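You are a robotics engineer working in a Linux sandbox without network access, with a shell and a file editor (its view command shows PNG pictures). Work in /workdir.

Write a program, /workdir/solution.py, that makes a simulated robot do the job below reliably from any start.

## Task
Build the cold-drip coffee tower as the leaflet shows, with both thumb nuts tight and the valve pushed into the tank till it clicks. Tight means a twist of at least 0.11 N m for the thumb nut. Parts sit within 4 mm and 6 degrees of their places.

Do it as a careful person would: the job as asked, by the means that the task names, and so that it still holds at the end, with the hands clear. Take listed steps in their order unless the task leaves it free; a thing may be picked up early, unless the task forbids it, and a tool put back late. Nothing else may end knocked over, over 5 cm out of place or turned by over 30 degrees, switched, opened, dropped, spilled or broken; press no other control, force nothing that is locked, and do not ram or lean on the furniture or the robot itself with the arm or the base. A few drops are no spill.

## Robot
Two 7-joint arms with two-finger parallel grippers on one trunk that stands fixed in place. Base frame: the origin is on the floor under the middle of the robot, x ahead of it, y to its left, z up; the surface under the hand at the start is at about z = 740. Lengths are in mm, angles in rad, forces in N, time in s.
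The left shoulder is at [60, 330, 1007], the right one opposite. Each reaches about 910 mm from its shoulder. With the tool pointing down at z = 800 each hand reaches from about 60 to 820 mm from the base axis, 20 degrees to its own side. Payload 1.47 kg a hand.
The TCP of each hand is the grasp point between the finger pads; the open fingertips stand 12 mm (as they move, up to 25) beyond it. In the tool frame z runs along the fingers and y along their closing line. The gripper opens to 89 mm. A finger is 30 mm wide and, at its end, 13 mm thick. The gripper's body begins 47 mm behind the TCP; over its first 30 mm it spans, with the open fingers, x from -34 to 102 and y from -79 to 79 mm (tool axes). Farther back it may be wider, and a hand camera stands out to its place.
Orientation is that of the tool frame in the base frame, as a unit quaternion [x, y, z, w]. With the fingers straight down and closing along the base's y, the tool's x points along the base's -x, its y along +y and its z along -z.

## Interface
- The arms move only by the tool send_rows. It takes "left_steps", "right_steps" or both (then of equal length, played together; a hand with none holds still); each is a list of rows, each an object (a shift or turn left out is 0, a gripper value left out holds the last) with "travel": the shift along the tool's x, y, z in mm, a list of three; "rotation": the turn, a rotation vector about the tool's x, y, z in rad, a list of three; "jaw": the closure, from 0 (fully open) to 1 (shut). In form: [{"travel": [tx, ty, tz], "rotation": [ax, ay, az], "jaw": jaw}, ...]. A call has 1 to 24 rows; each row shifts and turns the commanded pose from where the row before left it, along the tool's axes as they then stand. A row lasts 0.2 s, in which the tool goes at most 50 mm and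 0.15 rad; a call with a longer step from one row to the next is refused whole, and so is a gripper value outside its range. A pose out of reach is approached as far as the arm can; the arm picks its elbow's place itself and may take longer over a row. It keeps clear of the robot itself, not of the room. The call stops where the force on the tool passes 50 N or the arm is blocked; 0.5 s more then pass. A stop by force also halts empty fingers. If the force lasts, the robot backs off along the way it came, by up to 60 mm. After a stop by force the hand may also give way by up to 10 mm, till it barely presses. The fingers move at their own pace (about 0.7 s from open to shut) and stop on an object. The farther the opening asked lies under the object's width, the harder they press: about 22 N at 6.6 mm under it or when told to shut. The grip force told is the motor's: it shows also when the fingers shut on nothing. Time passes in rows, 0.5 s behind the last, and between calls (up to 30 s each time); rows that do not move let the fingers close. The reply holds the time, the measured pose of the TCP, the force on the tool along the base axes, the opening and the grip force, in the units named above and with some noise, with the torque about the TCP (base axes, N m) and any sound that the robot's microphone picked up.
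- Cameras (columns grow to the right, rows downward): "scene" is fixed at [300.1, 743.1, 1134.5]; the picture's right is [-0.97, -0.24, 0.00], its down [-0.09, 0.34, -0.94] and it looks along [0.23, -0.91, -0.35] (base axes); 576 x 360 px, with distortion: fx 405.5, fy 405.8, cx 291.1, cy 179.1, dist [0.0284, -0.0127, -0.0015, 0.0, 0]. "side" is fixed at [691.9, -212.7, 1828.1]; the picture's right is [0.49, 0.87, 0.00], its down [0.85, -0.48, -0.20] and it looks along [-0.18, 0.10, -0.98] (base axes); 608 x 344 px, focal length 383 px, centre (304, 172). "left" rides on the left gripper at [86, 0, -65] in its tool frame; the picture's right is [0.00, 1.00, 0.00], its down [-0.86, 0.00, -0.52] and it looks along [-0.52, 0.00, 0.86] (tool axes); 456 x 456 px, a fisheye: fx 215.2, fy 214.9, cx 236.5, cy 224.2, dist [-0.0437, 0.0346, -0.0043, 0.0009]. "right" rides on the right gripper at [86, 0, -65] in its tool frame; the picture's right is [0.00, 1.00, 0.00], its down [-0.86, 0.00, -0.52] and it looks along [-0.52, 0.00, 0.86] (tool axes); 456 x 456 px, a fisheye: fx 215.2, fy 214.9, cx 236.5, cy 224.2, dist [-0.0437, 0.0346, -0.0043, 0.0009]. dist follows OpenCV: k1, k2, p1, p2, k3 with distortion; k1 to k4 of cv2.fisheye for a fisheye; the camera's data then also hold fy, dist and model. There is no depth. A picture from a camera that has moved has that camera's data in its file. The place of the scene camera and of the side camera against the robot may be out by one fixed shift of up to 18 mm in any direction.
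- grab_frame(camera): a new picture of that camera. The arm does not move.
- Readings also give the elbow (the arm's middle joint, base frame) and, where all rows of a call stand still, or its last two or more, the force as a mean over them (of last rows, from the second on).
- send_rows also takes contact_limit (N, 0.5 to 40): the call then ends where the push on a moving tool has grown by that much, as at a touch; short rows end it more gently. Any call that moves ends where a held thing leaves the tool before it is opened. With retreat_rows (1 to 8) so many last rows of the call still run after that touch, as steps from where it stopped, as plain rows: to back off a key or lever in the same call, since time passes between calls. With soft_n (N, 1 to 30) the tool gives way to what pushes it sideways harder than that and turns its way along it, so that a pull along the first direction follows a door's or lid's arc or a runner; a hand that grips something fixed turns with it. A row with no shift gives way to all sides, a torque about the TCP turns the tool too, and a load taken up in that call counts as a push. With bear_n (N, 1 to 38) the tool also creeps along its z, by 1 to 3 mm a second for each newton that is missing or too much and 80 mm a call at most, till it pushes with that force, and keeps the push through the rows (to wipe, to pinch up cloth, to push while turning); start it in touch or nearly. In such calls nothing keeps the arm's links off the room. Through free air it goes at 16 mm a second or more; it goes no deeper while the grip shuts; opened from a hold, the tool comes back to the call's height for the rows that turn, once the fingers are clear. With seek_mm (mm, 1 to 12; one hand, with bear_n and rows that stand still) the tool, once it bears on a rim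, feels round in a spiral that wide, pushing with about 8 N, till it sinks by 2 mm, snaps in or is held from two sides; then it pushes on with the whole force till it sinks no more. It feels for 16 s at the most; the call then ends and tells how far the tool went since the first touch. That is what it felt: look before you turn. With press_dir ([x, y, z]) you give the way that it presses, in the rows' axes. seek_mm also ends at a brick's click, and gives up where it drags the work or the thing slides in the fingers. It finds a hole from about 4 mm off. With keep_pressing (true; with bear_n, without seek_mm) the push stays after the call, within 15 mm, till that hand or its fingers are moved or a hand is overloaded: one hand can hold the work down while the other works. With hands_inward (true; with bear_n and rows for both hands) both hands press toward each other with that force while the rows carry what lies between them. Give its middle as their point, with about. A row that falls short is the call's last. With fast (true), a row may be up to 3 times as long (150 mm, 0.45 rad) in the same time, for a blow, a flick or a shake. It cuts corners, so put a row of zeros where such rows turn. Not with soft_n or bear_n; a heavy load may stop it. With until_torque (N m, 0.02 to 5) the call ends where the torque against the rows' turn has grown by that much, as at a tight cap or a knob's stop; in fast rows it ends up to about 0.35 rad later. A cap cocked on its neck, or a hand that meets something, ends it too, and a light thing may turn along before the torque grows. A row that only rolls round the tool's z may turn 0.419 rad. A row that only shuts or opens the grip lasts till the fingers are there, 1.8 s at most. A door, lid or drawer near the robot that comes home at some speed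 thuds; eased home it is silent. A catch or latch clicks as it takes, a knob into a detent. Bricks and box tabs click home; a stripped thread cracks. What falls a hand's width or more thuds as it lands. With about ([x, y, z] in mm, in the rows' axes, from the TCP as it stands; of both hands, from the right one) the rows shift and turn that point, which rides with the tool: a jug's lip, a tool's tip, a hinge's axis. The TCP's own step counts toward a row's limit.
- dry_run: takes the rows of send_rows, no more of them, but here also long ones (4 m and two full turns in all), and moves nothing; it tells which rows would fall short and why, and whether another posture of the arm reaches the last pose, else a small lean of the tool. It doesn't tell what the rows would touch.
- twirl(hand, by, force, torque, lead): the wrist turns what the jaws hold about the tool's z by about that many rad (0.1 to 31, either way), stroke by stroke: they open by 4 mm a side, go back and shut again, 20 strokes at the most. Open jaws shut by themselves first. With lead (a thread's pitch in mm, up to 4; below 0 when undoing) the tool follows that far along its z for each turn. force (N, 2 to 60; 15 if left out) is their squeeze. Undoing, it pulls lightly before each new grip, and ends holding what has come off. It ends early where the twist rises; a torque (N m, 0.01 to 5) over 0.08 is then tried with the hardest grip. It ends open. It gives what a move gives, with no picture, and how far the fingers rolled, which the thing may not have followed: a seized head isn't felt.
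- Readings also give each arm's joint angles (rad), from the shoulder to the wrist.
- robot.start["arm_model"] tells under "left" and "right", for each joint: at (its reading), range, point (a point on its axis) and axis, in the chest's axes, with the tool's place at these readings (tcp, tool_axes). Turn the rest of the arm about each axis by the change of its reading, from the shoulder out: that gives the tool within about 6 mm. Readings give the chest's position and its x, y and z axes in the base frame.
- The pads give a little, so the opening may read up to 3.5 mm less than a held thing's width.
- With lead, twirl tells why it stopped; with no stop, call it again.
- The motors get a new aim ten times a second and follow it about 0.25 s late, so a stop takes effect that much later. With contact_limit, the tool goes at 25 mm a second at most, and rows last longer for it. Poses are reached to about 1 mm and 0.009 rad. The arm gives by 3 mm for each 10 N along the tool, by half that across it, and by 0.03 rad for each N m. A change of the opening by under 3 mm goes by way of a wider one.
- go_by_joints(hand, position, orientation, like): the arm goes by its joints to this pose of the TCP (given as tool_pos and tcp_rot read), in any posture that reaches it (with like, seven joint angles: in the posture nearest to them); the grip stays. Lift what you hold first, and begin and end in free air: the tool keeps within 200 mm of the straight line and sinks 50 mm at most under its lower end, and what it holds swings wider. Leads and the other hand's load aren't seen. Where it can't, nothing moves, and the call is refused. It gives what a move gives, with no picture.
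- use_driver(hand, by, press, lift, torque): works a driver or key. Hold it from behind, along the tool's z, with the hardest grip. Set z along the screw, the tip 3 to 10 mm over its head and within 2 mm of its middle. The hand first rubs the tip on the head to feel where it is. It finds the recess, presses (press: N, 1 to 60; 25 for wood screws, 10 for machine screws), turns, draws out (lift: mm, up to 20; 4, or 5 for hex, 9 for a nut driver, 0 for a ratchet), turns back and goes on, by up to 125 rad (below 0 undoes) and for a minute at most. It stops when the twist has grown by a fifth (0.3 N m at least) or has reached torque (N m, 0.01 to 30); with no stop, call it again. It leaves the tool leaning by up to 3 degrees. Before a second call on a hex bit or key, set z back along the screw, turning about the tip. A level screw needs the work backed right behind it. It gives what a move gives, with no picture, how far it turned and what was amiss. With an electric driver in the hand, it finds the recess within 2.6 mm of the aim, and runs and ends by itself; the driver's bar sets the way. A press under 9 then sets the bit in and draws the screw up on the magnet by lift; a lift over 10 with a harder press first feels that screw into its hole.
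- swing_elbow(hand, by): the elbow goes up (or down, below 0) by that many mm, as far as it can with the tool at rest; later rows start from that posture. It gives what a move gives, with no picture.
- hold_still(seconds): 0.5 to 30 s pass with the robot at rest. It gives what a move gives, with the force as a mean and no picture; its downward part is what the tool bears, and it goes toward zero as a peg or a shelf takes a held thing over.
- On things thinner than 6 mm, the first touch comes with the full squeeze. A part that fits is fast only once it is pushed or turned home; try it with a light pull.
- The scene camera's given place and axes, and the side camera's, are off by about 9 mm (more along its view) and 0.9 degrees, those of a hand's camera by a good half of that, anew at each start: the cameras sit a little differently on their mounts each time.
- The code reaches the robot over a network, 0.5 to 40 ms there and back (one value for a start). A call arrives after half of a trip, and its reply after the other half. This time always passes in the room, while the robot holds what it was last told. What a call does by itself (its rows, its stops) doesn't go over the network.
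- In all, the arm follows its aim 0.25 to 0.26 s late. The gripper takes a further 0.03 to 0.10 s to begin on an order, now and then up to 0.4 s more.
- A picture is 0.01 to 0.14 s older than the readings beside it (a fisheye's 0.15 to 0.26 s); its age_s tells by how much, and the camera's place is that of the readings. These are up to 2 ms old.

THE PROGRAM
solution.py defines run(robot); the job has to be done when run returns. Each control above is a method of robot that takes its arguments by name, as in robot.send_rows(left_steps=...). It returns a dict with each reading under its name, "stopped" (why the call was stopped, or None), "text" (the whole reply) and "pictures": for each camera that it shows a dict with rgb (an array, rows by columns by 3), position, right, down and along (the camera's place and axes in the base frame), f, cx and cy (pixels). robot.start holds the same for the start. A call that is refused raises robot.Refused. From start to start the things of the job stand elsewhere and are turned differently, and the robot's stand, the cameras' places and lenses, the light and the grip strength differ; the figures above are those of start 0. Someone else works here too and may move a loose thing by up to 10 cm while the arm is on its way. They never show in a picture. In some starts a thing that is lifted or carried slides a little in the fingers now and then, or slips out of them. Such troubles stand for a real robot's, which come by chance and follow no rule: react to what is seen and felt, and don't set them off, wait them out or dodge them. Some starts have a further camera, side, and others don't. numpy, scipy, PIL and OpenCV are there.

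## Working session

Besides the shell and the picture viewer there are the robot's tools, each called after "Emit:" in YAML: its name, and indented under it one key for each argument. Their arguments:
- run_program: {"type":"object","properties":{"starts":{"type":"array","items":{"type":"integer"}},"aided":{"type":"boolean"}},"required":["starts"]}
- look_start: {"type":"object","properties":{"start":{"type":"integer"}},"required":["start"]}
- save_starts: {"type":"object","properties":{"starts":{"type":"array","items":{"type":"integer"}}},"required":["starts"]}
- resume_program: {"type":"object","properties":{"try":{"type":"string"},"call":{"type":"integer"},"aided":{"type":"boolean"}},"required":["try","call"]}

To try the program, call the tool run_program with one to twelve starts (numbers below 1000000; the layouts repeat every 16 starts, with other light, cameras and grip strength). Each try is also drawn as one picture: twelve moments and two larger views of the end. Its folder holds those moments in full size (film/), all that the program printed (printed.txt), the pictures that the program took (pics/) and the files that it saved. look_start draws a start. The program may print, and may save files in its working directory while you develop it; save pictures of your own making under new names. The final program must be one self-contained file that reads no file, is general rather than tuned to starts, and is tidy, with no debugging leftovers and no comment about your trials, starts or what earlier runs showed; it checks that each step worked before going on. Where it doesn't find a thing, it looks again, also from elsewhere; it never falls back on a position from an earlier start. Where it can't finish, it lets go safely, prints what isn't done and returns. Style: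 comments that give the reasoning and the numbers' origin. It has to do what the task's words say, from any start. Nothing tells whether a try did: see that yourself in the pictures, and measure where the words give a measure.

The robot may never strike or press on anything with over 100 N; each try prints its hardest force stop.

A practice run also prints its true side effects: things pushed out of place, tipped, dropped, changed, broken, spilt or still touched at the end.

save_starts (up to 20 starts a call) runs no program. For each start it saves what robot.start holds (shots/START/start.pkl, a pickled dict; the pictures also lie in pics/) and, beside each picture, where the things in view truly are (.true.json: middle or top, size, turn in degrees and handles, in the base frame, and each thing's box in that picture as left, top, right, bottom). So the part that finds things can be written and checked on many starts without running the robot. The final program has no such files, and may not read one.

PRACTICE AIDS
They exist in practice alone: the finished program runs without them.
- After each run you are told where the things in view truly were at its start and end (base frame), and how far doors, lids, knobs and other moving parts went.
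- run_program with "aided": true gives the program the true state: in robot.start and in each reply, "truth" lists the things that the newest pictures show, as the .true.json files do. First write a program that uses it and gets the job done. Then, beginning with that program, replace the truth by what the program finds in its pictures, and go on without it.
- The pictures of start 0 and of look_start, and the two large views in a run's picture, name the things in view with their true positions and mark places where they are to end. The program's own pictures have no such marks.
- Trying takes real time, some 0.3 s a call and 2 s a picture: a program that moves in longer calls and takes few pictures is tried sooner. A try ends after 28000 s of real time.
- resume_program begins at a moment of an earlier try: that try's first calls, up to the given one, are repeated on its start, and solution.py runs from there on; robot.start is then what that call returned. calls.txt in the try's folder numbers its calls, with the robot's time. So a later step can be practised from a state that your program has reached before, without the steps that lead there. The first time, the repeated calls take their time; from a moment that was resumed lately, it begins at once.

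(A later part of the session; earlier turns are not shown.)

```bash
cd /workdir; cat src/60_build.py
```

```text
# ------------------------------------------------------------------ building

TWIST = 0.16        # N m for the nuts: the 0.11 asked for, and twice the scatter of the torque reading
# Where a part doesn't go in at the measured place, it is tried on a spiral around it, with points about 1 mm
# apart. The spiral reaches 7 mm along the pads, where a load may have slid unseen, and 2 mm across them.
SPIRAL = sorted(((x + 0.6 * (y % 2), y, 0) for x in np.arange(-6, 7) * 1.2 for y in range(-2, 3)),
                key=lambda point: math.hypot(point[0] / 2.5, point[1]))[:41]


def towed(frame, shift):
    """The rod that leads as the stand is pulled along by a shift, and its poses on the way (steps x 2).

    It swings in line behind that rod like a trailer, whose length is between 55 and 170 mm as the base rubs.
    """
    post, shares = max(POSTS, key=lambda x: x * frame[:3, 0] @ shift), np.linspace(1 / 8, 1, 8)[:, None]
    rod, ahead = carry(frame, np.array([[post, 0, 0]]))[0], post * frame[:3, 0]
    angle = math.atan2(np.cross(shift, ahead)[2], shift @ ahead)
    turns = 2 * np.arctan(math.tan(angle / 2) * np.exp(-shares * np.linalg.norm(shift) / [55, 170])) - angle
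    return post, pose(rod + shares[..., None] * shift, turns[..., None] * UP) @ pose(-rod) @ frame


class Builder(Scout):
    """Carries out the leaflet's steps."""

    def __init__(self, robot):
        super().__init__(robot)
        self.done = []

    def build(self):
        self.survey()
        self.persist(self.check_stand)
        for step in STEPS:
            if step in STEPS[:2]:       # later on, shelves are in the way of the fingers
                self.persist(self.bring_in_reach)
            self.persist(self.carry_out, step)
            self.done.append(step)
            print(f"The {step.kind.name} is in place.")

    def carry_out(self, step):
        if len(self.tower) - 1 == len(self.done):
            self.mount(step)
        if step.kind is NUT:
            self.tighten(step, self.tower[-1])

    def persist(self, action, *arguments):
        """Tries an action again and again, with the hands and the world set right in between."""
        patience, upset = 9, False
        while patience > 0:
            try:
                if upset:
                    self.recover()
                return action(*arguments)
            except Setback as setback:
                print(f"Setback: {setback}.")
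                # A search of the whole table is long, and worth only one repeat.
                patience, upset = patience - (5 if isinstance(setback, Missing) else 1), True
        raise Setback("the same step has failed again and again")

    def recover(self):
        """Frees the hands after a setback, looks for what they have lost, and whether the tower was struck."""
        for arm in self.arms:
            if arm.load:
                self.put_down(arm)
            elif arm not in self.parked:
                self.withdraw(arm)
            if arm.fallen:
                fallen, arm.fallen = arm.fallen, None
                self.find_again(fallen)
        self.check_stand()

    def withdraw(self, arm):
        """Backs an empty hand off along its fingers till it has room to open wide, and opens it."""
        backed = arm.tool @ pose(np.outer(np.arange(0, -280, -10), UP))
        rooms = self.world.room_for(backed, np.vstack([hand(arm.gap), hand(JAW_OPEN)]), (arm.fallen,))
        arm.aim = arm.tool
        arm.line(backed[np.minimum(rooms, GATE_ROOM).argmax()], 12)
        arm.open_to(JAW_OPEN)

    def seat_of(self, step, height):
        """The pose of a part at some height over its place, centred on the part that takes it in."""
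        host = self.host_of(step)
        middle = carry(host.pose, np.array([[step.x, 0, TABLE + step.entry - host.pose[2, 3]]]))[0]
        return pose([*middle[:2], TABLE + height], heading_of(self.tower[0].pose) * UP)

    def host_of(self, step):
        return next(thing for thing in self.tower if thing.kind is step.host)

    def mount(self, step):
        """Takes a loose part to its seat, by way of a stop if need be, and checks that it sits there."""
        loose = [thing for thing in self.world.of_kind(step.kind) if thing not in self.tower]
        part = loose[0] if loose else self.search(step.kind)
        for _ in range(4):
            arm, stop = self.take(part, self.seat_of(step, step.release))
            if stop is None:
                self.insert(arm, step)
                self.check_seat(arm, step, part, step.release if step.kind is NUT else step.seat)
                return self.tower.append(part)
            self.set_down(arm, [stop])
        raise Setback(f"the {step.kind.name} gets no nearer to its place")

    def take(self, part, seat):
        """Has a close look at a part and lifts it. Returns the arm, and the stop that it is bound for or None."""
        for _ in range(4):
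            visit, stop = plan_way(self.world, self.arms, part, seat)
            if not visit:
                self.drag(part)
                raise Setback(f"no arm could take the {part.kind.name} from where it seemed to lie to its place")
            arm, before = visit.arm, part.pose
            self.go(arm, visit.empty, visit.empty_posture)
            views = self.glance(arm, part)
            lost = [] if self.confirm(part, views) else [part]
            lost += [thing for thing in self.strays(views) if thing is not part]
            for thing in lost:
                self.find_again(thing, views)
            same = not lost and apart(before, part.pose) < 6 and before[:3, 2] @ part.pose[:3, 2] > math.cos(0.07)
            visit = same and best_visit(self.world, arm, part, turns_of(part.kind, part.pose), visit.hold, TAKING, 0.5)
            if visit:
                self.grasp(visit, part)
                return arm, stop
        raise Setback(f"the {part.kind.name} isn't seen twice in the same place")

    def drag(self, part):
        """Has a look at a part that no hold suits, and draws it 25 mm into the open under the shut fingers."""
        def visit_top():
            top = pose([*part.middle[:2], carry(part.pose, part.kind.skin)[:, 2].max()])
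            return self.upright_visit(Thing(SPOT, top), 5.0, np.arange(24) * math.pi / 12)

        visit, before = visit_top(), part.pose
        if not visit:
            return self.find_again(part)
        self.go(visit.arm, visit.empty, visit.empty_posture)
        views = self.glance(visit.arm, part)
        if not self.confirm(part, views):
            return self.find_again(part, views)
        visit = before[:3, 2] @ part.pose[:3, 2] > math.cos(0.3) and visit_top()
        if visit:
            shifts = circle(25, 0, 12)[:, :3]
            probes = part.middle + shifts[:, None] + circle(part.kind.size + 8, 0)[:, :3]
            rooms = self.world.clearance(probes.reshape(-1, 1, 3), 0.0, (part,), most=7.0).reshape(len(shifts), -1)
            # Of ways that are alike, the one toward the middle of the table is taken.
            shift = shifts[np.argmax(rooms.mean(1) + 0.01 * shifts @ unit(self.boards()[0][1] - part.middle))]
            self.reach_in(visit, 0.0)
            visit.arm.feel(shifted(visit.tool, -12 * UP), 2.5)
            visit.arm.line(shifted(visit.arm.aim, shift), 2.5, bear_n=3)
            self.withdraw(visit.arm)
            part.pose = shifted(part.pose, shift)
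            self.find_again(part, self.glance(visit.arm, part))

    def reach_in(self, visit, gap):
        """Brings the open fingers from their gate to either side of a thing, feeling for anything in the way."""
        arm = visit.arm
        self.go(arm, visit.empty, visit.empty_posture)
        arm.open_to(gap)
        arm.feel(visit.tool)
        if apart(arm.tool, visit.tool) > 5:
            self.world.dead_ends.append(visit.tool)
            raise Setback("the fingers met something on their way in")

    def grasp(self, visit, part):
        arm = visit.arm
        self.reach_in(visit, part.kind.width + TAKING)
        arm.open_to(0.0)
        if not -4 < arm.gap - part.kind.width < 3:
            width = arm.gap
            arm.open_to(part.kind.width + TAKING)
            self.world.dead_ends.append(visit.tool)
            raise Setback(f"the fingers shut to {width:.0f} mm, which is not the {part.kind.name}'s width")
        # The pads centre the part between them and square it with themselves.
        grip = inverse(visit.hold)
        grip[[0, 2], 3] += (inverse(arm.tool) @ visit.tool)[[0, 2], 3]
        arm.load, arm.grip = part, grip
        arm.line(visit.loaded, 8)

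    def bring_over(self, arm, places):
        """Carries the load to the gate above the first of some places that its hold allows."""
        for place in places:
            visit = best_visit(self.world, arm, arm.load, turns_of(arm.load.kind, place), inverse(arm.grip), LEAVING, 1.5)
            if visit:
                self.go(arm, visit.loaded, visit.loaded_posture)
                return visit
        raise Setback(f"the {arm.load.kind.name} can't be put in its place as it is held")

    def bring_to_tower(self, arm, step):
        # Fingertips that stand out below a load that has slid may keep it from the last of its way.
        return self.bring_over(arm, [self.seat_of(step, step.release + height) for height in (0, 2.5, 5)])

    def check_grip(self, arm, views):
        arm.grip = measure_grip(arm.load.kind, arm.grip, [view.from_hand() for view in views])

    def let_go(self, visit):
        arm = visit.arm
        part, arm.load = arm.load, None
        part.pose = arm.tool @ arm.grip
        arm.open_to(part.kind.width + LEAVING)
        arm.line(shifted(arm.aim, (visit.empty - visit.tool)[:3, 3]), 10)
        arm.open_to(JAW_OPEN)

    def set_down(self, arm, places):
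        """Stands the load on the table or on a board."""
        # Where the fingertips stand out below a load that has slid, it has to drop the last few millimetres.
        places = [shifted(place, height * UP) for height in (0, 4, 9) for place in places]
        self.bring_over(arm, places)
        self.check_grip(arm, [self.view(arm)])
        visit, part = self.bring_over(arm, places), arm.load
        arm.feel(shifted(visit.tool, -2 * UP))
        self.let_go(visit)
        part.pose = visit.tool @ arm.grip

    def put_down(self, arm):
        """Gets rid of a load that can't go to its seat: upright on a free place, or else where it came from."""
        self.set_down(arm, resting_places(self.world, self.arms, arm.load) * (arm.load.kind in STEADY) + [arm.load.pose])

    def insert(self, arm, step):
        """Measures the hold and the tower from just above it, and lowers the load into its place."""
        host, part = self.host_of(step), arm.load
        self.bring_to_tower(arm, step)
        try:
            for _ in range(2):
                views = self.glance(arm, host)
                self.check_grip(arm, views)
                stayed, visit = self.check_tower(arm, views, host), self.bring_to_tower(arm, step)
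                if stayed:
                    break
            if step.kind is NUT:
                self.feel_grip(visit, step)
                visit = self.bring_to_tower(arm, step)
            arm.clicked = False
            self.lower(visit, step)
            # The pads begin to slip on the valve's knob at about 15 N.
            for force in (8, 13):
                if step.kind is VALVE and not arm.clicked:
                    arm.feel(shifted(arm.aim, -8 * UP), force)
            self.let_go(visit)
        except Slip as slip:
            print(f"Setback: {slip}; it may have fallen into its place.")
            self.withdraw(arm)
            part.pose, arm.fallen = self.seat_of(step, step.release), None
        if step.kind is VALVE and not arm.clicked:
            raise Setback("the valve gave no click")

    def feel_grip(self, visit, step):
        """Corrects a nut's place in the fingers by setting it on the rod's end, 7 mm beside its bore.

        A nut sinks only 6 mm onto its rod, and its distance from the camera is about as much in doubt.
        """
        arm = visit.arm
        beside = shifted(visit.tool, 7 * visit.tool[:3, 1] + (TABLE + step.entry - (visit.tool @ arm.grip)[2, 3]) * UP)
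        arm.line(shifted(beside, 9 * UP), 6)
        touched = arm.feel(shifted(beside, -7 * UP))["stopped"]
        nut = arm.tool @ arm.grip
        error, sight = TABLE + step.entry - nut[2, 3], unit(nut[:3, 3] - carry(arm.tool, CAMERA[None])[0])
        if touched and abs(error) > 1.5:
            way = UP + 7 * sight[2] * sight     # the variance is 7 times as great along the line of sight
            arm.grip = inverse(arm.tool) @ shifted(nut, error * way / way[2])
        arm.line(visit.loaded, 6)

    def lower(self, visit, step):
        """Lowers the load to its depth by feel: it gives way where it rubs, and tries elsewhere where it stands up."""
        arm, along = visit.arm, np.cross(visit.tool[:3, 1], UP)
        spiral = np.array(SPIRAL) @ [along, np.cross(UP, along), UP]
        depth = TABLE + step.entry - (visit.tool @ arm.grip)[2, 3]
        centre, point, least = np.zeros(3), 0, math.inf
        arm.line(shifted(visit.tool, (depth + 6) * UP), 6)
        for _ in range(2 * len(spiral)):
            offset = (arm.aim - visit.tool)[:3, 3] * [1, 1, 0] * math.isfinite(least)
            arm.feel(shifted(visit.tool, offset - 2 * UP))
            # A rim stops a part at its entry, and a shoulder at least 10 mm short.
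            short = arm.tool[2, 3] - visit.tool[2, 3]
            if short < np.clip(depth / 2, 1.5, 5) or arm.clicked and step.kind is VALVE:
                return
            if short < least - 4:       # it is a stage deeper in than before
                centre, point, least = offset, 0, short
            arm.call("hold_still", seconds=0.5)
            rub = np.array(arm.read("force")) * [1, 1, 0]
            if np.linalg.norm(rub) > 1.5:
                # The arm gives by 0.15 mm a newton; as much again makes some play.
                centre = offset + 0.3 * rub - spiral[point]
            elif point + 1 < len(spiral):
                point += 1
            else:
                break
            arm.line(shifted(arm.aim, 3 * UP))
            arm.feel(shifted(visit.tool, centre + spiral[point] + (short + 3) * UP))
        arm.line(shifted(arm.aim, (visit.loaded - arm.aim)[2, 3] * UP), 6)
        raise Setback(f"the {arm.load.kind.name} stops {short:.0f} mm above its place")

    def check_seat(self, arm, step, part, height):
        """Looks whether a part sits at a height over its place, within the 4 mm and 6 degrees that are allowed."""
        part.pose = self.seat_of(step, height)
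        views = self.glance(arm, part)
        self.check_tower(arm, views, self.host_of(step))
        others, results = [thing for thing in self.world.things if thing is not part], []
        for guess in sorted({step.seat, step.release, step.entry}):
            trial = Thing(part.kind, self.seat_of(step, guess))
            fit([trial], views, others, (3, 3, 3, 0.05, 0.05, 0.05))
            # Upright sides match at any height, so the one that the arm has felt counts for a little more.
            results.append((certainty(trial, views, others, by_colour=False) * (1.15 if guess == height else 1), trial))
        mark, seen = likeliest(results)
        self.marks = [mark for mark, _ in results]
        part.pose = seen.pose
        if mark < 0.6 * SURE:
            del self.tower[len(self.done) + 1:]
            self.find_again(part, views)
            raise Setback(f"the {part.kind.name} didn't stay in its place")
        off = apart(part.pose, self.seat_of(step, height))
        if off > 4 or lean_of(part.pose) > 6:
            raise Setback(f"the {part.kind.name} sits {off:.0f} mm and {lean_of(part.pose):.0f} degrees off its place")

    def upright_visit(self, thing, above, headings):
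        """A visit straight from above, at one of some headings, with the fingertips so many mm over a thing's foot."""
        hold = pose((above + finger_tip(thing.kind.width)) * UP) @ TOOL_DOWN
        frames = pose(thing.pose[:3, 3], np.outer(headings, UP))
        visits = [best_visit(self.world, arm, thing, frames, hold, LEAVING + 2, 0.5) for arm in self.arms]
        return min(filter(None, visits), key=lambda visit: visit.cost + 2 * (visit.arm in self.parked), default=None)

    def tighten(self, step, nut):
        """Turns a nut down its thread, of 1.5 mm pitch, till the twist is reached with the nut on the shelf."""
        for _ in range(2):
            visit = self.upright_visit(nut, 3.5, np.arange(24) * math.pi / 12)
            if not visit:
                raise Setback("no arm reaches the nut from straight above")
            arm = visit.arm
            if arm in self.parked:
                self.go(arm, visit.empty, visit.empty_posture)
                self.check_tower(arm, self.glance(arm, nut), nut)
        self.reach_in(visit, NUT.width + LEAVING + 2)
        # The nut takes four turns; each call makes two and a half.
        for _ in range(5):
            tight = "rose to the torque" in arm.call("twirl", hand=arm.side, by=15, torque=TWIST, lead=1.5)["text"]
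            if tight:
                break
            # The tool follows the thread even where the nut doesn't; it must not come down on the shelf.
            arm.aim = arm.tool
            arm.line(shifted(arm.aim, max(0.0, TABLE + step.seat + visit.hold[2, 3] - arm.aim[2, 3]) * UP))
        nut.pose = pose((arm.tool @ inverse(visit.hold))[:3, 3])
        self.withdraw(arm)
        self.check_seat(arm, step, nut, step.seat)
        if not tight:
            raise Setback("the nut doesn't get tight")

    def bring_in_reach(self):
        """Slides the stand nearer, as little as will do, if no arm could turn one of the nuts from straight above."""
        stand = self.tower[0]
        # The TCP is 297 mm over the table when the open fingers are well clear of a nut on its rod.
        nuts = pose([[x, 0, 297] for x in POSTS]) @ TOOL_DOWN

        def stretch(frames):
            return np.min([arm.stretch(frames[..., None, :, :] @ nuts) for arm in self.arms], 0).max()

        shifts = sorted(np.mgrid[-140:141:5, -140:141:5, 0:1].reshape(3, -1).T, key=np.linalg.norm)
        if stretch(stand.pose) > REACH - 5:
            if not any(stretch(towed(stand.pose, shift)[1][-1]) < REACH - spare and self.slide_stand(shift)
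                       for spare in (15, 6) for shift in shifts):
                print("There is no room to slide the stand nearer.")
            elif stretch(stand.pose) > REACH - 5:
                raise Setback("the stand is still too far off")

    def slide_stand(self, shift):
        """Pulls the stand along by its leading rod, if its way is free."""
        stand = self.tower[0]
        post, way = towed(stand.pose, shift)
        # The base's outline is held 9 mm up, so that the table keeps its distance and a board doesn't.
        if self.world.room_for(shifted(way, 9 * UP), STAND.balls(np.eye(4)), self.tower).min() < 8:
            return False
        place = pose([post, 0, 195])
        # The fingers close along the pull, so that they keep the stand from tipping.
        headings = math.atan2(shift[1], shift[0]) + np.array([-0.5, 0.5]) * math.pi
        visit = self.upright_visit(Thing(HANDLE, stand.pose @ place), 0.0, headings)
        if not visit:
            return False
        arm = visit.arm
        self.go(arm, visit.empty, visit.empty_posture)
        if not self.check_tower(arm, self.glance(arm, stand), stand):
            raise Setback("the stand was not where it had been")
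        self.reach_in(self.upright_visit(Thing(HANDLE, stand.pose @ place), 0.0, headings) or visit, HANDLE.width + 9)
        arm.open_to(0.0)
        start = arm.tool
        arm.feel(shifted(arm.aim, shift), 15)
        stand.pose = shifted(stand.pose, (arm.tool - start)[:3, 3] * [1, 1, 0])
        arm.open_to(HANDLE.width + 9)
        self.withdraw(arm)
        self.check_stand()
        return True

    def finish(self):
        """Leaves the hands empty and out of the way, and tells what is not done."""
        for arm in self.arms:
            try:
                if arm.load:
                    self.put_down(arm)
                if arm not in self.parked:
                    self.withdraw(arm)
                    self.park(arm)
            except (Setback, self.robot.Refused) as setback:
                print(f"The {arm.side} hand can't be taken out of the way: {setback}.")
        left = [step.kind.name for step in STEPS if step not in self.done]
        print("Not done: " + ", ".join(left) + "." if left else "The tower is built.")


def run(robot):
    builder = Builder(robot)
    try:
        builder.build()
    except (Setback, robot.Refused) as setback:
        print(f"Giving up: {setback}.")
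    builder.finish()
```

```bash
cd /workdir; cat src/50_scout.py; cat dev/debug.py dev/mk.sh dev/pl.py dev/lg.sh dev/ed.py
```

```text
# ------------------------------------------------------------------ looking around

def zone(name, *solids):
    """An obstacle that stands for what has not been seen yet."""
    return Thing(Kind(name, solids), pose(TABLE * UP))


# Before the first look: anything up to the height of the stand, and of the leaflet farther back.
UNSEEN = zone("unseen", Slab(900, 1800, 0, 255, GLASS, "top", x=750), Slab(600, 1800, 0, 275, GLASS, x=1050))
UNSEEN_LOOSE = zone("unseen loose things", Slab(900, 1800, 0, 132, GLASS, "top", x=700))
WHOLE_TABLE = 240, -720, 1000, 720
CAMERA = np.array([86.0, 0.0, -65.0])       # a hand camera's place in the tool frame
LOOSE = VALVE, NUT, NUT, CHAMBER, CARAFE, TANK, LID, SPREADER, FILTER      # the most striking come first


def over(spot, heading, back, height, tilt=0.0):
    """The tool pose that has its camera at a height, back from a spot against a heading, and looking that way."""
    tool = spin(heading) @ pitch(-math.radians(tilt)) @ TOOL_DOWN
    place = np.array([spot[0] - back * math.cos(heading), spot[1] - back * math.sin(heading), height])
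    return shifted(tool, place - tool[:3, :3] @ CAMERA)


def around(spot, reach):
    return spot[0] - reach, spot[1] - reach, spot[0] + reach, spot[1] + reach


class Scout:
    """Moves the arms through free air, and keeps the world's things up to date with their cameras.

    The fixed cameras are too far off and too coarse for parts of a few millimetres' play.
    """

    def __init__(self, robot):
        self.robot, self.readings = robot, dict(robot.start)
        self.arms = [Arm(robot, side, self.readings) for side in ("left", "right")]
        self.cameras = {arm: Camera(robot.start["pictures"][arm.side]) for arm in self.arms}
        self.world = World()
        self.parked = set()
        self.tower = []         # the stand, and the parts that are in place on it
        self.mirages = []       # things that seemed to be somewhere, and at a close look were not

    def go(self, arm, target, posture):
        """Takes an arm to a pose on a free way; the other arm makes room first."""
        for other in self.arms:
            if other is not arm and other not in self.parked:
                self.park(other)
        self.parked.discard(arm)
        self.travel(arm, target, posture)

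    def travel(self, arm, target, posture):
        for _ in range(2):
            # A load goes at 125 mm/s, an empty hand at 225 mm/s.
            stopped = arm.follow(self.world.route(arm, posture), target, 25 if arm.load else 45)["stopped"]
            if stopped:
                raise Setback(f"the {arm.side} arm was stopped on its way: {stopped}")
            # The robot picks the elbow's place itself, and may so wind the wrist up or let the elbow sink.
            astray = np.abs(arm.joints - posture)[3:].max() > 0.6
            if astray and not arm.load and self.world.room_for_arm(arm, arm.joints[None])[0] > 29:
                arm.adopt(posture)
            if sweep(arm.tool, target) < 9:
                return
        raise Setback(f"the {arm.side} arm fell short of its goal")

    def park(self, arm):
        """Takes an arm up and to its own side, out of the other's way."""
        side = np.sign(arm.shoulder[1])
        target = pose([270, side * 470, 1130]) @ spin(side * math.radians(120)) @ TOOL_DOWN
        self.travel(arm, target, arm.solve(target[None])[0][0])
        self.parked.add(arm)

    def view(self, arm):
        # A fisheye's picture is up to 0.26 s old, and the arm takes as long to come to rest.
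        arm.call("hold_still", seconds=0.5)
        picture = self.robot.grab_frame(camera=arm.side)["pictures"][arm.side]
        view = View(self.cameras[arm], picture, arm.tool, arm.gap)
        if view.camera.white is not None:
            view.develop(arm.load and Thing(arm.load.kind, arm.grip))
        return view

    def view_from(self, arm, choices):
        """A view from the first of some poses that is in reach and high over all things, in a list; or none."""
        choices = np.array(choices)
        postures, sound = arm.solve(choices)
        rooms = np.minimum(self.world.room_for_arm(arm, postures), World([UNSEEN_LOOSE]).room_for_arm(arm, postures))
        for i in np.flatnonzero(sound & (rooms > GATE_ROOM) & (np.abs(postures[:, 6]) < 2.8)):
            self.go(arm, choices[i], postures[i])
            return [self.view(arm)]
        return []

    def bearing(self, spot, arm=None):
        """An arm, if none is given the one nearer to a spot, and the heading from its shoulder there."""
        arm = arm or min(self.arms, key=lambda arm: np.linalg.norm(arm.shoulder[:2] - spot[:2]))
        return arm, math.atan2(spot[1] - arm.shoulder[1], spot[0] - arm.shoulder[0])

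    def high_ring(self, spot, arm=None):
        """Six views all round a spot from above everything. Their tilts differ, which the calibration needs."""
        (arm, bearing), views = self.bearing(spot, arm), []
        for heading, tilt, back in (30, 15, 200), (90, -15, 110), (150, 0, 140), (210, -15, 100), (270, 15, 190), (330, 0, 170):
            tool = over(spot, bearing + math.radians(heading), back, 0.0, tilt)
            views += self.view_from(arm, [shifted(tool, (height - tool[2, 3]) * UP) for height in (1060, 1085, 1120)])
        return views

    def low_ring(self, spot, headings=(325, 255, 180, 105, 35)):
        """Views all round a spot from as low as the loose things allow."""
        (arm, bearing), views = self.bearing(spot), []
        changes = sorted(itertools.product((0, -15, 15, -30, 30), (0, -50, 40, -100), (0, 40, 80, 130)),
                         key=lambda change: np.abs(change) @ [1.5, 1, 1])
        for heading in headings:
            views += self.view_from(arm, [over(spot, bearing + math.radians(heading + turn), 130 + back, 975 + up)
                                          for turn, back, up in changes])
        return views

    def boards(self):
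        """The middles of the two boards and the spot between them, and the area in which parts may lie."""
        boards = self.world.of_kind(GLASS_BOARD, SHELF_BOARD)
        corners = np.vstack([carry(board.pose, board.kind.skin) for board in boards])
        (near, right, _), (far, left, _) = corners.min(0), corners.max(0)
        return np.linspace(boards[0].middle, boards[1].middle, 3), (near - 50, right - 130, far + 130, left + 130)

    def survey(self):
        """Calibrates the cameras, and finds first the large things from high up and then the small ones."""
        world = self.world
        for arm in self.arms:
            arm.line(shifted(arm.aim, max(0.0, 1075 - arm.aim[2, 3]) * UP))
        world.things, views = [UNSEEN], []
        for arm, spot in zip(self.arms, ((530, 150), (530, -300))):
            ring = self.high_ring(np.array(spot))
            self.cameras[arm].calibrate(ring)
            for view in ring:
                view.develop()
            views += ring
        large = []
        for kind in GLASS_BOARD, SHELF_BOARD, STAND, OAK_SHELF, BLACK_SHELF, LEAFLET, TRAY:
            thing = find(kind, views, large, WHOLE_TABLE)
            for spot in (580, -100), (480, 330), (480, -450):
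                if not thing and kind is not TRAY:      # the tray stands aside, and only matters where it shows
                    views += self.high_ring(np.array(spot))
                    thing = find(kind, views, large, WHOLE_TABLE)
            if not thing and kind is not TRAY:
                raise Missing(kind)
            large += [thing] if thing else []
        world.things, self.tower = large, large[2:3]
        # The shelf board looks the same either way round, but for the risers that the shelves hide.
        if carry(inverse(large[1].pose), large[3].middle[None] / 2 + large[4].middle / 2)[0, 0] < 0:
            large[1].pose = large[1].pose @ spin(math.pi)
        for camera in self.cameras.values():
            refine_mount(camera, views, large[:5], large)
        spots, area = self.boards()
        world.front = area[0] + 50
        views += self.low_ring(spots[0]) + self.low_ring(spots[1], (40, 140, 220, 320)) + self.low_ring(spots[2])
        found = [self.take_in(find(kind, views, world.things, area)) for kind in LOOSE]
        for kind, thing in zip(LOOSE, found):
            if not thing:
                self.search(kind)

    def take_in(self, thing):
        self.world.things += [thing] if thing else []
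        return thing

    def search(self, kind, near=None):
        """Looks for a thing whose place is unknown: first near a spot, then all over the table and on the shelves."""
        (spots, area), views = self.boards(), []
        rounds = [([near], around(near, 190), CLEAR)] if near is not None else []
        rounds += [(spots + [-50, 0, 0], area, CLEAR), (spots + [110, 0, 0], area, SURE),
                   (spots * [1, 1.6, 1], WHOLE_TABLE, SURE)]
        for spots, area, least in rounds:
            for spot in spots:
                views += self.low_ring(spot, (340, 290, 215, 145, 70, 20)) if kind.round else self.high_ring(spot)
            thing = find(kind, views, self.world.things, area, least, self.mirages)
            if not thing and kind.round:
                if area is rounds[0][1] and any(part.kind in SHELVES for part in self.tower):
                    views += self.high_ring(self.tower[0].middle)
                finds = (find_on(shelf, kind, views, self.world.things) for shelf in self.world.of_kind(*SHELVES))
                thing = next(filter(None, finds), None)
            if self.take_in(thing):
                return thing
        self.mirages.clear()
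        raise Missing(kind)

    def glance(self, arm, thing):
        """Three close views of a thing: from where the hand stands, and from two free places beside that."""
        home, views = arm.aim, [self.view(arm)]
        moves = np.array(list(itertools.product((0, -45), (-50, 0, 50), (0, -40), (-0.8, 0, 0.8))))
        choices = home @ pose(moves[:, :3], np.outer(moves[:, 3], UP))
        postures, sound = arm.solve(choices, arm.joints)
        sound &= self.world.room_for_arm(arm, postures) > TRAVEL_ROOM
        # The hand and its load fill the same part of every picture, so the first one tells what they would hide.
        points = carry(thing.pose, thing.kind.edges[:, :3])
        shown = views[0].cells(carry(home @ inverse(choices), points))[2].mean(1)
        eyes, taken = carry(choices, CAMERA[None])[:, 0], [views[0].pose[:3, 3]]
        for _ in range(2):
            novelty = np.linalg.norm(eyes[:, None] - taken, axis=2).min(1)
            worth = sound * (shown + 0.2) * np.minimum(novelty, 75) / np.linalg.norm(eyes - thing.middle, axis=1)
            best = worth.argmax()
            if worth[best] > 0:
                self.go(arm, choices[best], postures[best])
                views.append(self.view(arm))
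                taken.append(eyes[best])
        return views

    def confirm(self, thing, views):
        """Whether close views show a loose thing about where it was; if so, its pose is measured anew."""
        mark, seen = find_close(thing, views, [other for other in self.world.things if other is not thing])
        if mark > SURE:
            thing.pose = seen.pose
        else:
            self.mirages.append(Thing(thing.kind, thing.pose))
        return mark > SURE

    def find_again(self, thing, views=()):
        """Brings up to date the place of a thing that has been moved or has fallen."""
        print(f"Looking for the {thing.kind.name} again.")
        self.world.things.remove(thing)
        seen = len(views) > 2 and find(thing.kind, views, self.world.things, around(thing.middle, 130), CLEAR, self.mirages)
        seen = self.take_in(seen) or self.search(thing.kind, thing.middle)
        self.world.things[self.world.things.index(seen)], thing.pose = thing, seen.pose

    def strays(self, views):
        """The loose things of which some views should give a good sight, and show nothing."""
        strays = []
        for thing in self.world.things:
            if thing.kind in LOOSE + STEADY and thing not in self.tower and all(thing is not arm.load for arm in self.arms):
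                good = best_views(thing, views, self.world.things, least=0.5 / 330)
                if len(good) > 1:
                    trial = Thing(thing.kind, thing.pose)
                    others = [other for other in self.world.things if other is not thing]
                    fit([trial], good, others, FLAT)
                    if certainty(trial, good, others, thing.kind.key.colour != PALE) < 0.4 * SURE:
                        strays.append(thing)
        return strays

    def check_tower(self, arm, views, host):
        """Measures the tower's place anew, and that of one part within its play. Tells if it is about where it was."""
        stand, loose = self.tower[0], [thing for thing in self.world.things if thing not in self.tower]
        mark, seen = find_tower(self.tower, views, loose)
        if mark < SURE:
            views = self.high_ring(stand.middle, arm)
            mark, seen = find_tower(self.tower, views, loose)
        if mark < SURE:
            raise Missing(STAND)
        stayed, move = sweep(stand.pose, seen.pose) < 12, seen.pose @ inverse(stand.pose)
        for thing in self.tower:
            thing.pose = move @ thing.pose
        if host is not stand:
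            fit([host], views, self.world.things, (1, 1, 0.3, 0.01, 0.01, 0.01), reaches=(1.5, 1.2, 1))
        return stayed

    def check_stand(self):
        stand = self.tower[0]
        self.check_tower(None, self.high_ring(stand.middle), stand)

# ======================= development only
import pickle,time,os,sys,traceback
np.set_printoptions(precision=1,suppress=True,linewidth=200)
cv2.setNumThreads(1)
NAMES={'drip stand':STAND,'small carafe':CARAFE,'oak shelf':OAK_SHELF,'grounds chamber':CHAMBER,'filter disc':FILTER,'drip spreader':SPREADER,'black shelf':BLACK_SHELF,'thumb nut':NUT,'water tank':TANK,'drip valve':VALVE,'tank lid':LID,'glassware board':GLASS_BOARD,'shelf board':SHELF_BOARD,'tower leaflet':LEAFLET,'scrap tray':TRAY}
KN={k:n for n,k in NAMES.items()}
class Spy:
    def __init__(s,r,n0=0): s.r=r; s.start=r.start; s.Refused=r.Refused; s.n=n0; s.truth=[]; s.t=0; s.bad=0; s.views=[]; s.out=open('log.txt','w')
    def __getattr__(s,name):
        def f(**k):
            rep=getattr(s.r,name)(**k); s.n+=1; s.t=rep.get('time_s',s.t)
            if rep.get('truth'): s.truth=rep['truth']
            if name=='grab_frame': s.pic=rep['pictures'][k['camera']]
            for l in rep['text'].split('\n'):
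                if l.startswith(('heard','fingers rolled')) or l.startswith('stopped') and 'contact_limit' not in k: s.say('   ',name,l[:150])
            if name=='go_by_joints': s.say('    adopt')
            return rep
        return f
    def say(s,*a): print('%d %.0f'%(s.n,s.t),*a,file=s.out,flush=True)
def terr(spy,kind,frame):
    c=[t for t in spy.truth if NAMES.get(t['name']) is kind]
    if not c: return '?'
    m=frame[:3,:3]@kind.middle+frame[:3,3]; t=min(c,key=lambda t:np.linalg.norm(m-t['centre']))
    s='err %s tilt %.0f/%d'%(m-t['centre'],lean_of(frame),t['tilt'])
    if not kind.round: s+=' yaw %.1f'%((math.degrees(heading_of(frame))-t['yaw']+45)%90-45)
    return s
def things_of(b): return [(KN.get(t.kind),t.pose) for t in b.world.things]
class Dev(Builder):
    def dump(s,tag,views,**k):
        s.nd=getattr(s,'nd',0)+1
        pickle.dump(dict(tag=tag,views=[v.raw for v in views],things=things_of(s),tower=[s.world.things.index(t) for t in s.tower if t in s.world.things],**k),open('d%03d_%s.pkl'%(s.nd,tag),'wb'))
    def view(s,arm):
        v=super().view(arm); p=dict(s.robot.pic); p['rgb']=cv2.imencode('.png',p['rgb'])[1]
        v.raw=dict(pic=p,tool=v.tool,gap=v.gap,side=arm.side,mount=v.camera.mount,white=v.camera.white,truth=s.robot.truth,load=arm.load and (KN[arm.load.kind],arm.grip))
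        s.robot.views.append(v); return v
    def travel(s,arm,target,posture):
        try: super().travel(arm,target,posture)
        finally:
            if np.abs(arm.joints-posture)[3:].max()>.5 or sweep(arm.tool,target)>7: s.robot.say('    astray',arm.side,np.array2string(arm.joints,precision=2),np.array2string(posture,precision=2),'%.1f'%sweep(arm.tool,target))
    def survey(s):
        if RESUME: return
        super().survey(); s.dump('survey',s.robot.views); T={}
        for v in s.robot.views:
            for t in v.raw['truth']: T[t['name'],round(t['centre'][0]/8),round(t['centre'][1]/8)]=t
        s.robot.truth=list(T.values()); s.robot.views.clear()
        for t in s.world.things: s.robot.say('survey',t.kind.name,t.middle.round(),terr(s.robot,t.kind,t.pose))
    def confirm(s,thing,views):
        s.dump('confirm',views,i=s.world.things.index(thing)); log.clear(); r=super().confirm(thing,views)
        s.robot.say('  confirm',r,len(views),[(round(float(m),2),round(lean_of(x.pose))) for m,x in log if m],terr(s.robot,thing.kind,thing.pose)); return r
    def strays(s,views):
        r=super().strays(views)
        for t in r: s.robot.say('  stray',t.kind.name,terr(s.robot,t.kind,t.pose))
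        return r
    def find_again(s,thing,views=()):
        s.robot.views.clear(); old=things_of(s); i=s.world.things.index(thing)
        try: super().find_again(thing,views)
        finally: s.dump('again',list(views)+s.robot.views,old=old,i=i)
        s.robot.say('  found again',thing.kind.name,thing.middle.round(),terr(s.robot,thing.kind,thing.pose))
    def check_grip(s,arm,views):
        s.dump('grip',views); g=arm.grip; super().check_grip(arm,views); k=arm.load.kind
        m=lambda G:G[:3,:3]@k.middle+G[:3,3]
        s.robot.say('  grip change',m(arm.grip)-m(g),np.degrees(turn_between(g,arm.grip)),'c %.2f'%certainty(Thing(k,arm.grip),[v.from_hand() for v in views],[]),terr(s.robot,k,arm.tool@arm.grip),'| prior',terr(s.robot,k,arm.tool@g))
    def check_tower(s,arm,views,host):
        s.dump('tower',views,i=s.world.things.index(host)); n=s.robot.n; r=super().check_tower(arm,views,host)
        s.robot.say('  tower',r,len(views),'RING' if s.robot.n>n else '','c %.2f'%max(certainty(t,views,s.world.things,False) for t in s.tower),terr(s.robot,STAND,s.tower[0].pose),'| host',terr(s.robot,host.kind,host.pose)); return r
    def grasp(s,v,part):
        h=v.hold; s.robot.say('  grasp',v.arm.side,'slant %.0f'%math.degrees(math.atan2(-h[0,2],-h[2,2])),'roll %.0f'%math.degrees(math.asin(h[1,2])),'hold',h[:3,3],'cost %.1f'%v.cost,v.arm.joints)
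        super().grasp(v,part); s.robot.say('  held gap',v.arm.gap)
    def set_down(s,arm,places):
        s.robot.say('  set down',places[0][:3,3]); super().set_down(arm,places)
    def let_go(s,v):
        s.robot.say('  let go: off plan',(v.arm.tool-v.tool)[:3,3],'pokes',getattr(v.arm,'pokes',[])); v.arm.pokes=[]; super().let_go(v)
    def feel_grip(s,v,step):
        g=v.arm.grip; super().feel_grip(v,step); s.robot.say('  felt grip',(v.arm.grip-g)[:3,3],v.arm.pokes); v.arm.pokes=[]
    def check_seat(s,arm,step,part,height):
        s.marks=[]; s.robot.views.clear()
        try: super().check_seat(arm,step,part,height)
        finally: s.robot.say('  seat',np.array2string(np.array(s.marks),precision=2),terr(s.robot,part.kind,part.pose),'z %.1f'%(part.pose[2,3]-TABLE),'cpu %.0f'%time.process_time())
    def tighten(s,step,nut):
        s.checkpoint('tighten')
        try: super().tighten(step,nut)
        finally: s.robot.say('  nut',terr(s.robot,NUT,nut.pose),'z %.1f'%(nut.pose[2,3]-TABLE))
    def checkpoint(s,name):
        s.robot.say('==',name); s.robot.views.clear()
        pickle.dump(dict(things=things_of(s),tower=[s.world.things.index(t) for t in s.tower],done=len(s.done),front=s.world.front,parked=[a.side for a in s.parked],
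            cams=[(s.cameras[a].mount,s.cameras[a].white) for a in s.arms]),open('state%d.pkl'%s.robot.n,'wb'))
    def bring_in_reach(s):
        s.checkpoint('reach'); super().bring_in_reach()
    def mount(s,step):
        s.checkpoint(step.kind.name); return super().mount(step)
_play=Arm.play
def play(s,poses,**o):
    r=_play(s,poses,**o)
    if not s.load and 'contact_limit' in o and r['stopped']: s.robot.say('  met',r['stopped'][:90],(s.tool-poses[-1])[:3,3],np.degrees(turn_between(poses[-1],s.tool)),'F',s.read('force'),s.read('torque'),'gap',s.gap,'way',len(poses))
    if s.load and 'contact_limit' in o: s.pokes=getattr(s,'pokes',[])+[round(float((s.tool@s.grip)[2,3]-TABLE),1)]
    return r
Arm.play=play
_print=print
def run(robot):
    global print
    spy=Spy(robot,RESUME[1] if RESUME else 0); t0=time.time()
    def print(*a,**k):
        if 'file' in k: return _print(*a,**k)
        spy.say('##',*a)
        if 'in place' not in a[0]: _print(*a,**k); spy.bad+=1
        else: spy.bad=0
        if spy.bad>7: raise KeyError('dev guard')
    if RESUME:
        st0=pickle.load(open('/workdir/shots/0/start.pkl','rb')); rep=robot.hold_still(seconds=0.5); spy.start={'arm_model':st0['arm_model'],**robot.start,**rep}
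        spy.start['pictures']={c:robot.grab_frame(camera=c)['pictures'][c] for c in ('left','right')}; spy.n+=3
    b=Dev(spy)
    try:
        if RESUME:
            st=pickle.load(open('/workdir/runs/%s/state%d.pkl'%RESUME[:2],'rb'))
            b.world.things=[Thing(NAMES[n],p) for n,p in st['things']]; b.tower=[b.world.things[i] for i in st['tower']]; b.done=list(STEPS[:st['done']]); b.world.front=st['front']
            b.parked={a for a in b.arms if a.side in st['parked']}
            for a,(m,w) in zip(b.arms,st['cams']): b.cameras[a].mount,b.cameras[a].white=m,w
            for step in STEPS[st['done']:RESUME[2]]:
                if step in STEPS[:2]: b.persist(b.bring_in_reach)
                b.persist(b.carry_out,step)
                b.done.append(step)
        else: b.build()
    except (Setback,robot.Refused) as e: print('Giving up: %s'%e); spy.say(traceback.format_exc())
    except Exception: _print(traceback.format_exc()[-700:]); spy.say(traceback.format_exc()); return
    b.finish(); _print('sim %.0f real %.0f cpu %.0f'%(spy.t,time.time()-t0,time.process_time()))
# usage: mk.sh [final | "('run',call,laststep)"]
cd /workdir
if [ "$1" = final ]; then cat src/*.py > solution.py; else (cat src/*.py; echo "RESUME=${1:-None}"; cat dev/debug.py) > solution.py; fi
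python -c "import ast;ast.parse(open('solution.py').read())" && wc -l solution.py
"offline planning helpers"
exec(open("/workdir/dev/g6.py").read().rsplit("if __name__",1)[0])
def scene(path):
    st0=pickle.load(open('/workdir/shots/0/start.pkl','rb'))
    class R: start=st0; Refused=ValueError
    b=Builder(R); st=pickle.load(open('/workdir/runs/'+path,'rb'))
    b.world.things=[Thing(NAMES[n],p) for n,p in st['things']]; b.tower=[b.world.things[i] for i in st['tower']]; b.done=list(STEPS[:st['done']]); b.world.front=st['front']
    return b
def show(v):
    if not v: return 'none'
    h=v.hold; return '%s slant %.0f roll %.0f hold %s cost %.1f merit %.1f stretch %.0f q %s'%(v.arm.side,math.degrees(math.atan2(-h[0,2],-h[2,2])),math.degrees(math.asin(h[1,2])),h[:3,3],v.cost,v.merit,v.arm.stretch(v.tool),v.loaded_posture)
for s in "$@"; do echo "=== $s"; grep -v -e '^  File' -e '^    ' -e ' survey ' -e 'is in place' -e '^Trace' -e '^$' -e '^Setback' /workdir/runs/$s/log.txt | uniq | cut -c1-190; done
import re
def sub(f,a,b,n=1):
    p='/workdir/'+(f if '/' in f else 'src/'+f); s=open(p).read()
    assert s.count(a)>=1,(f,a[:60])
    assert n!=1 or s.count(a)==1,('many',f,a[:60])
    open(p,'w').write(s.replace(a,b))
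def cut(f,a,b,new):
    "replaces from the start of a up to the start of b"
    p='/workdir/'+(f if '/' in f else 'src/'+f); s=open(p).read()
    i=s.index(a); j=s.index(b,i) if b else len(s)
    open(p,'w').write(s[:i]+new+s[j:])
```

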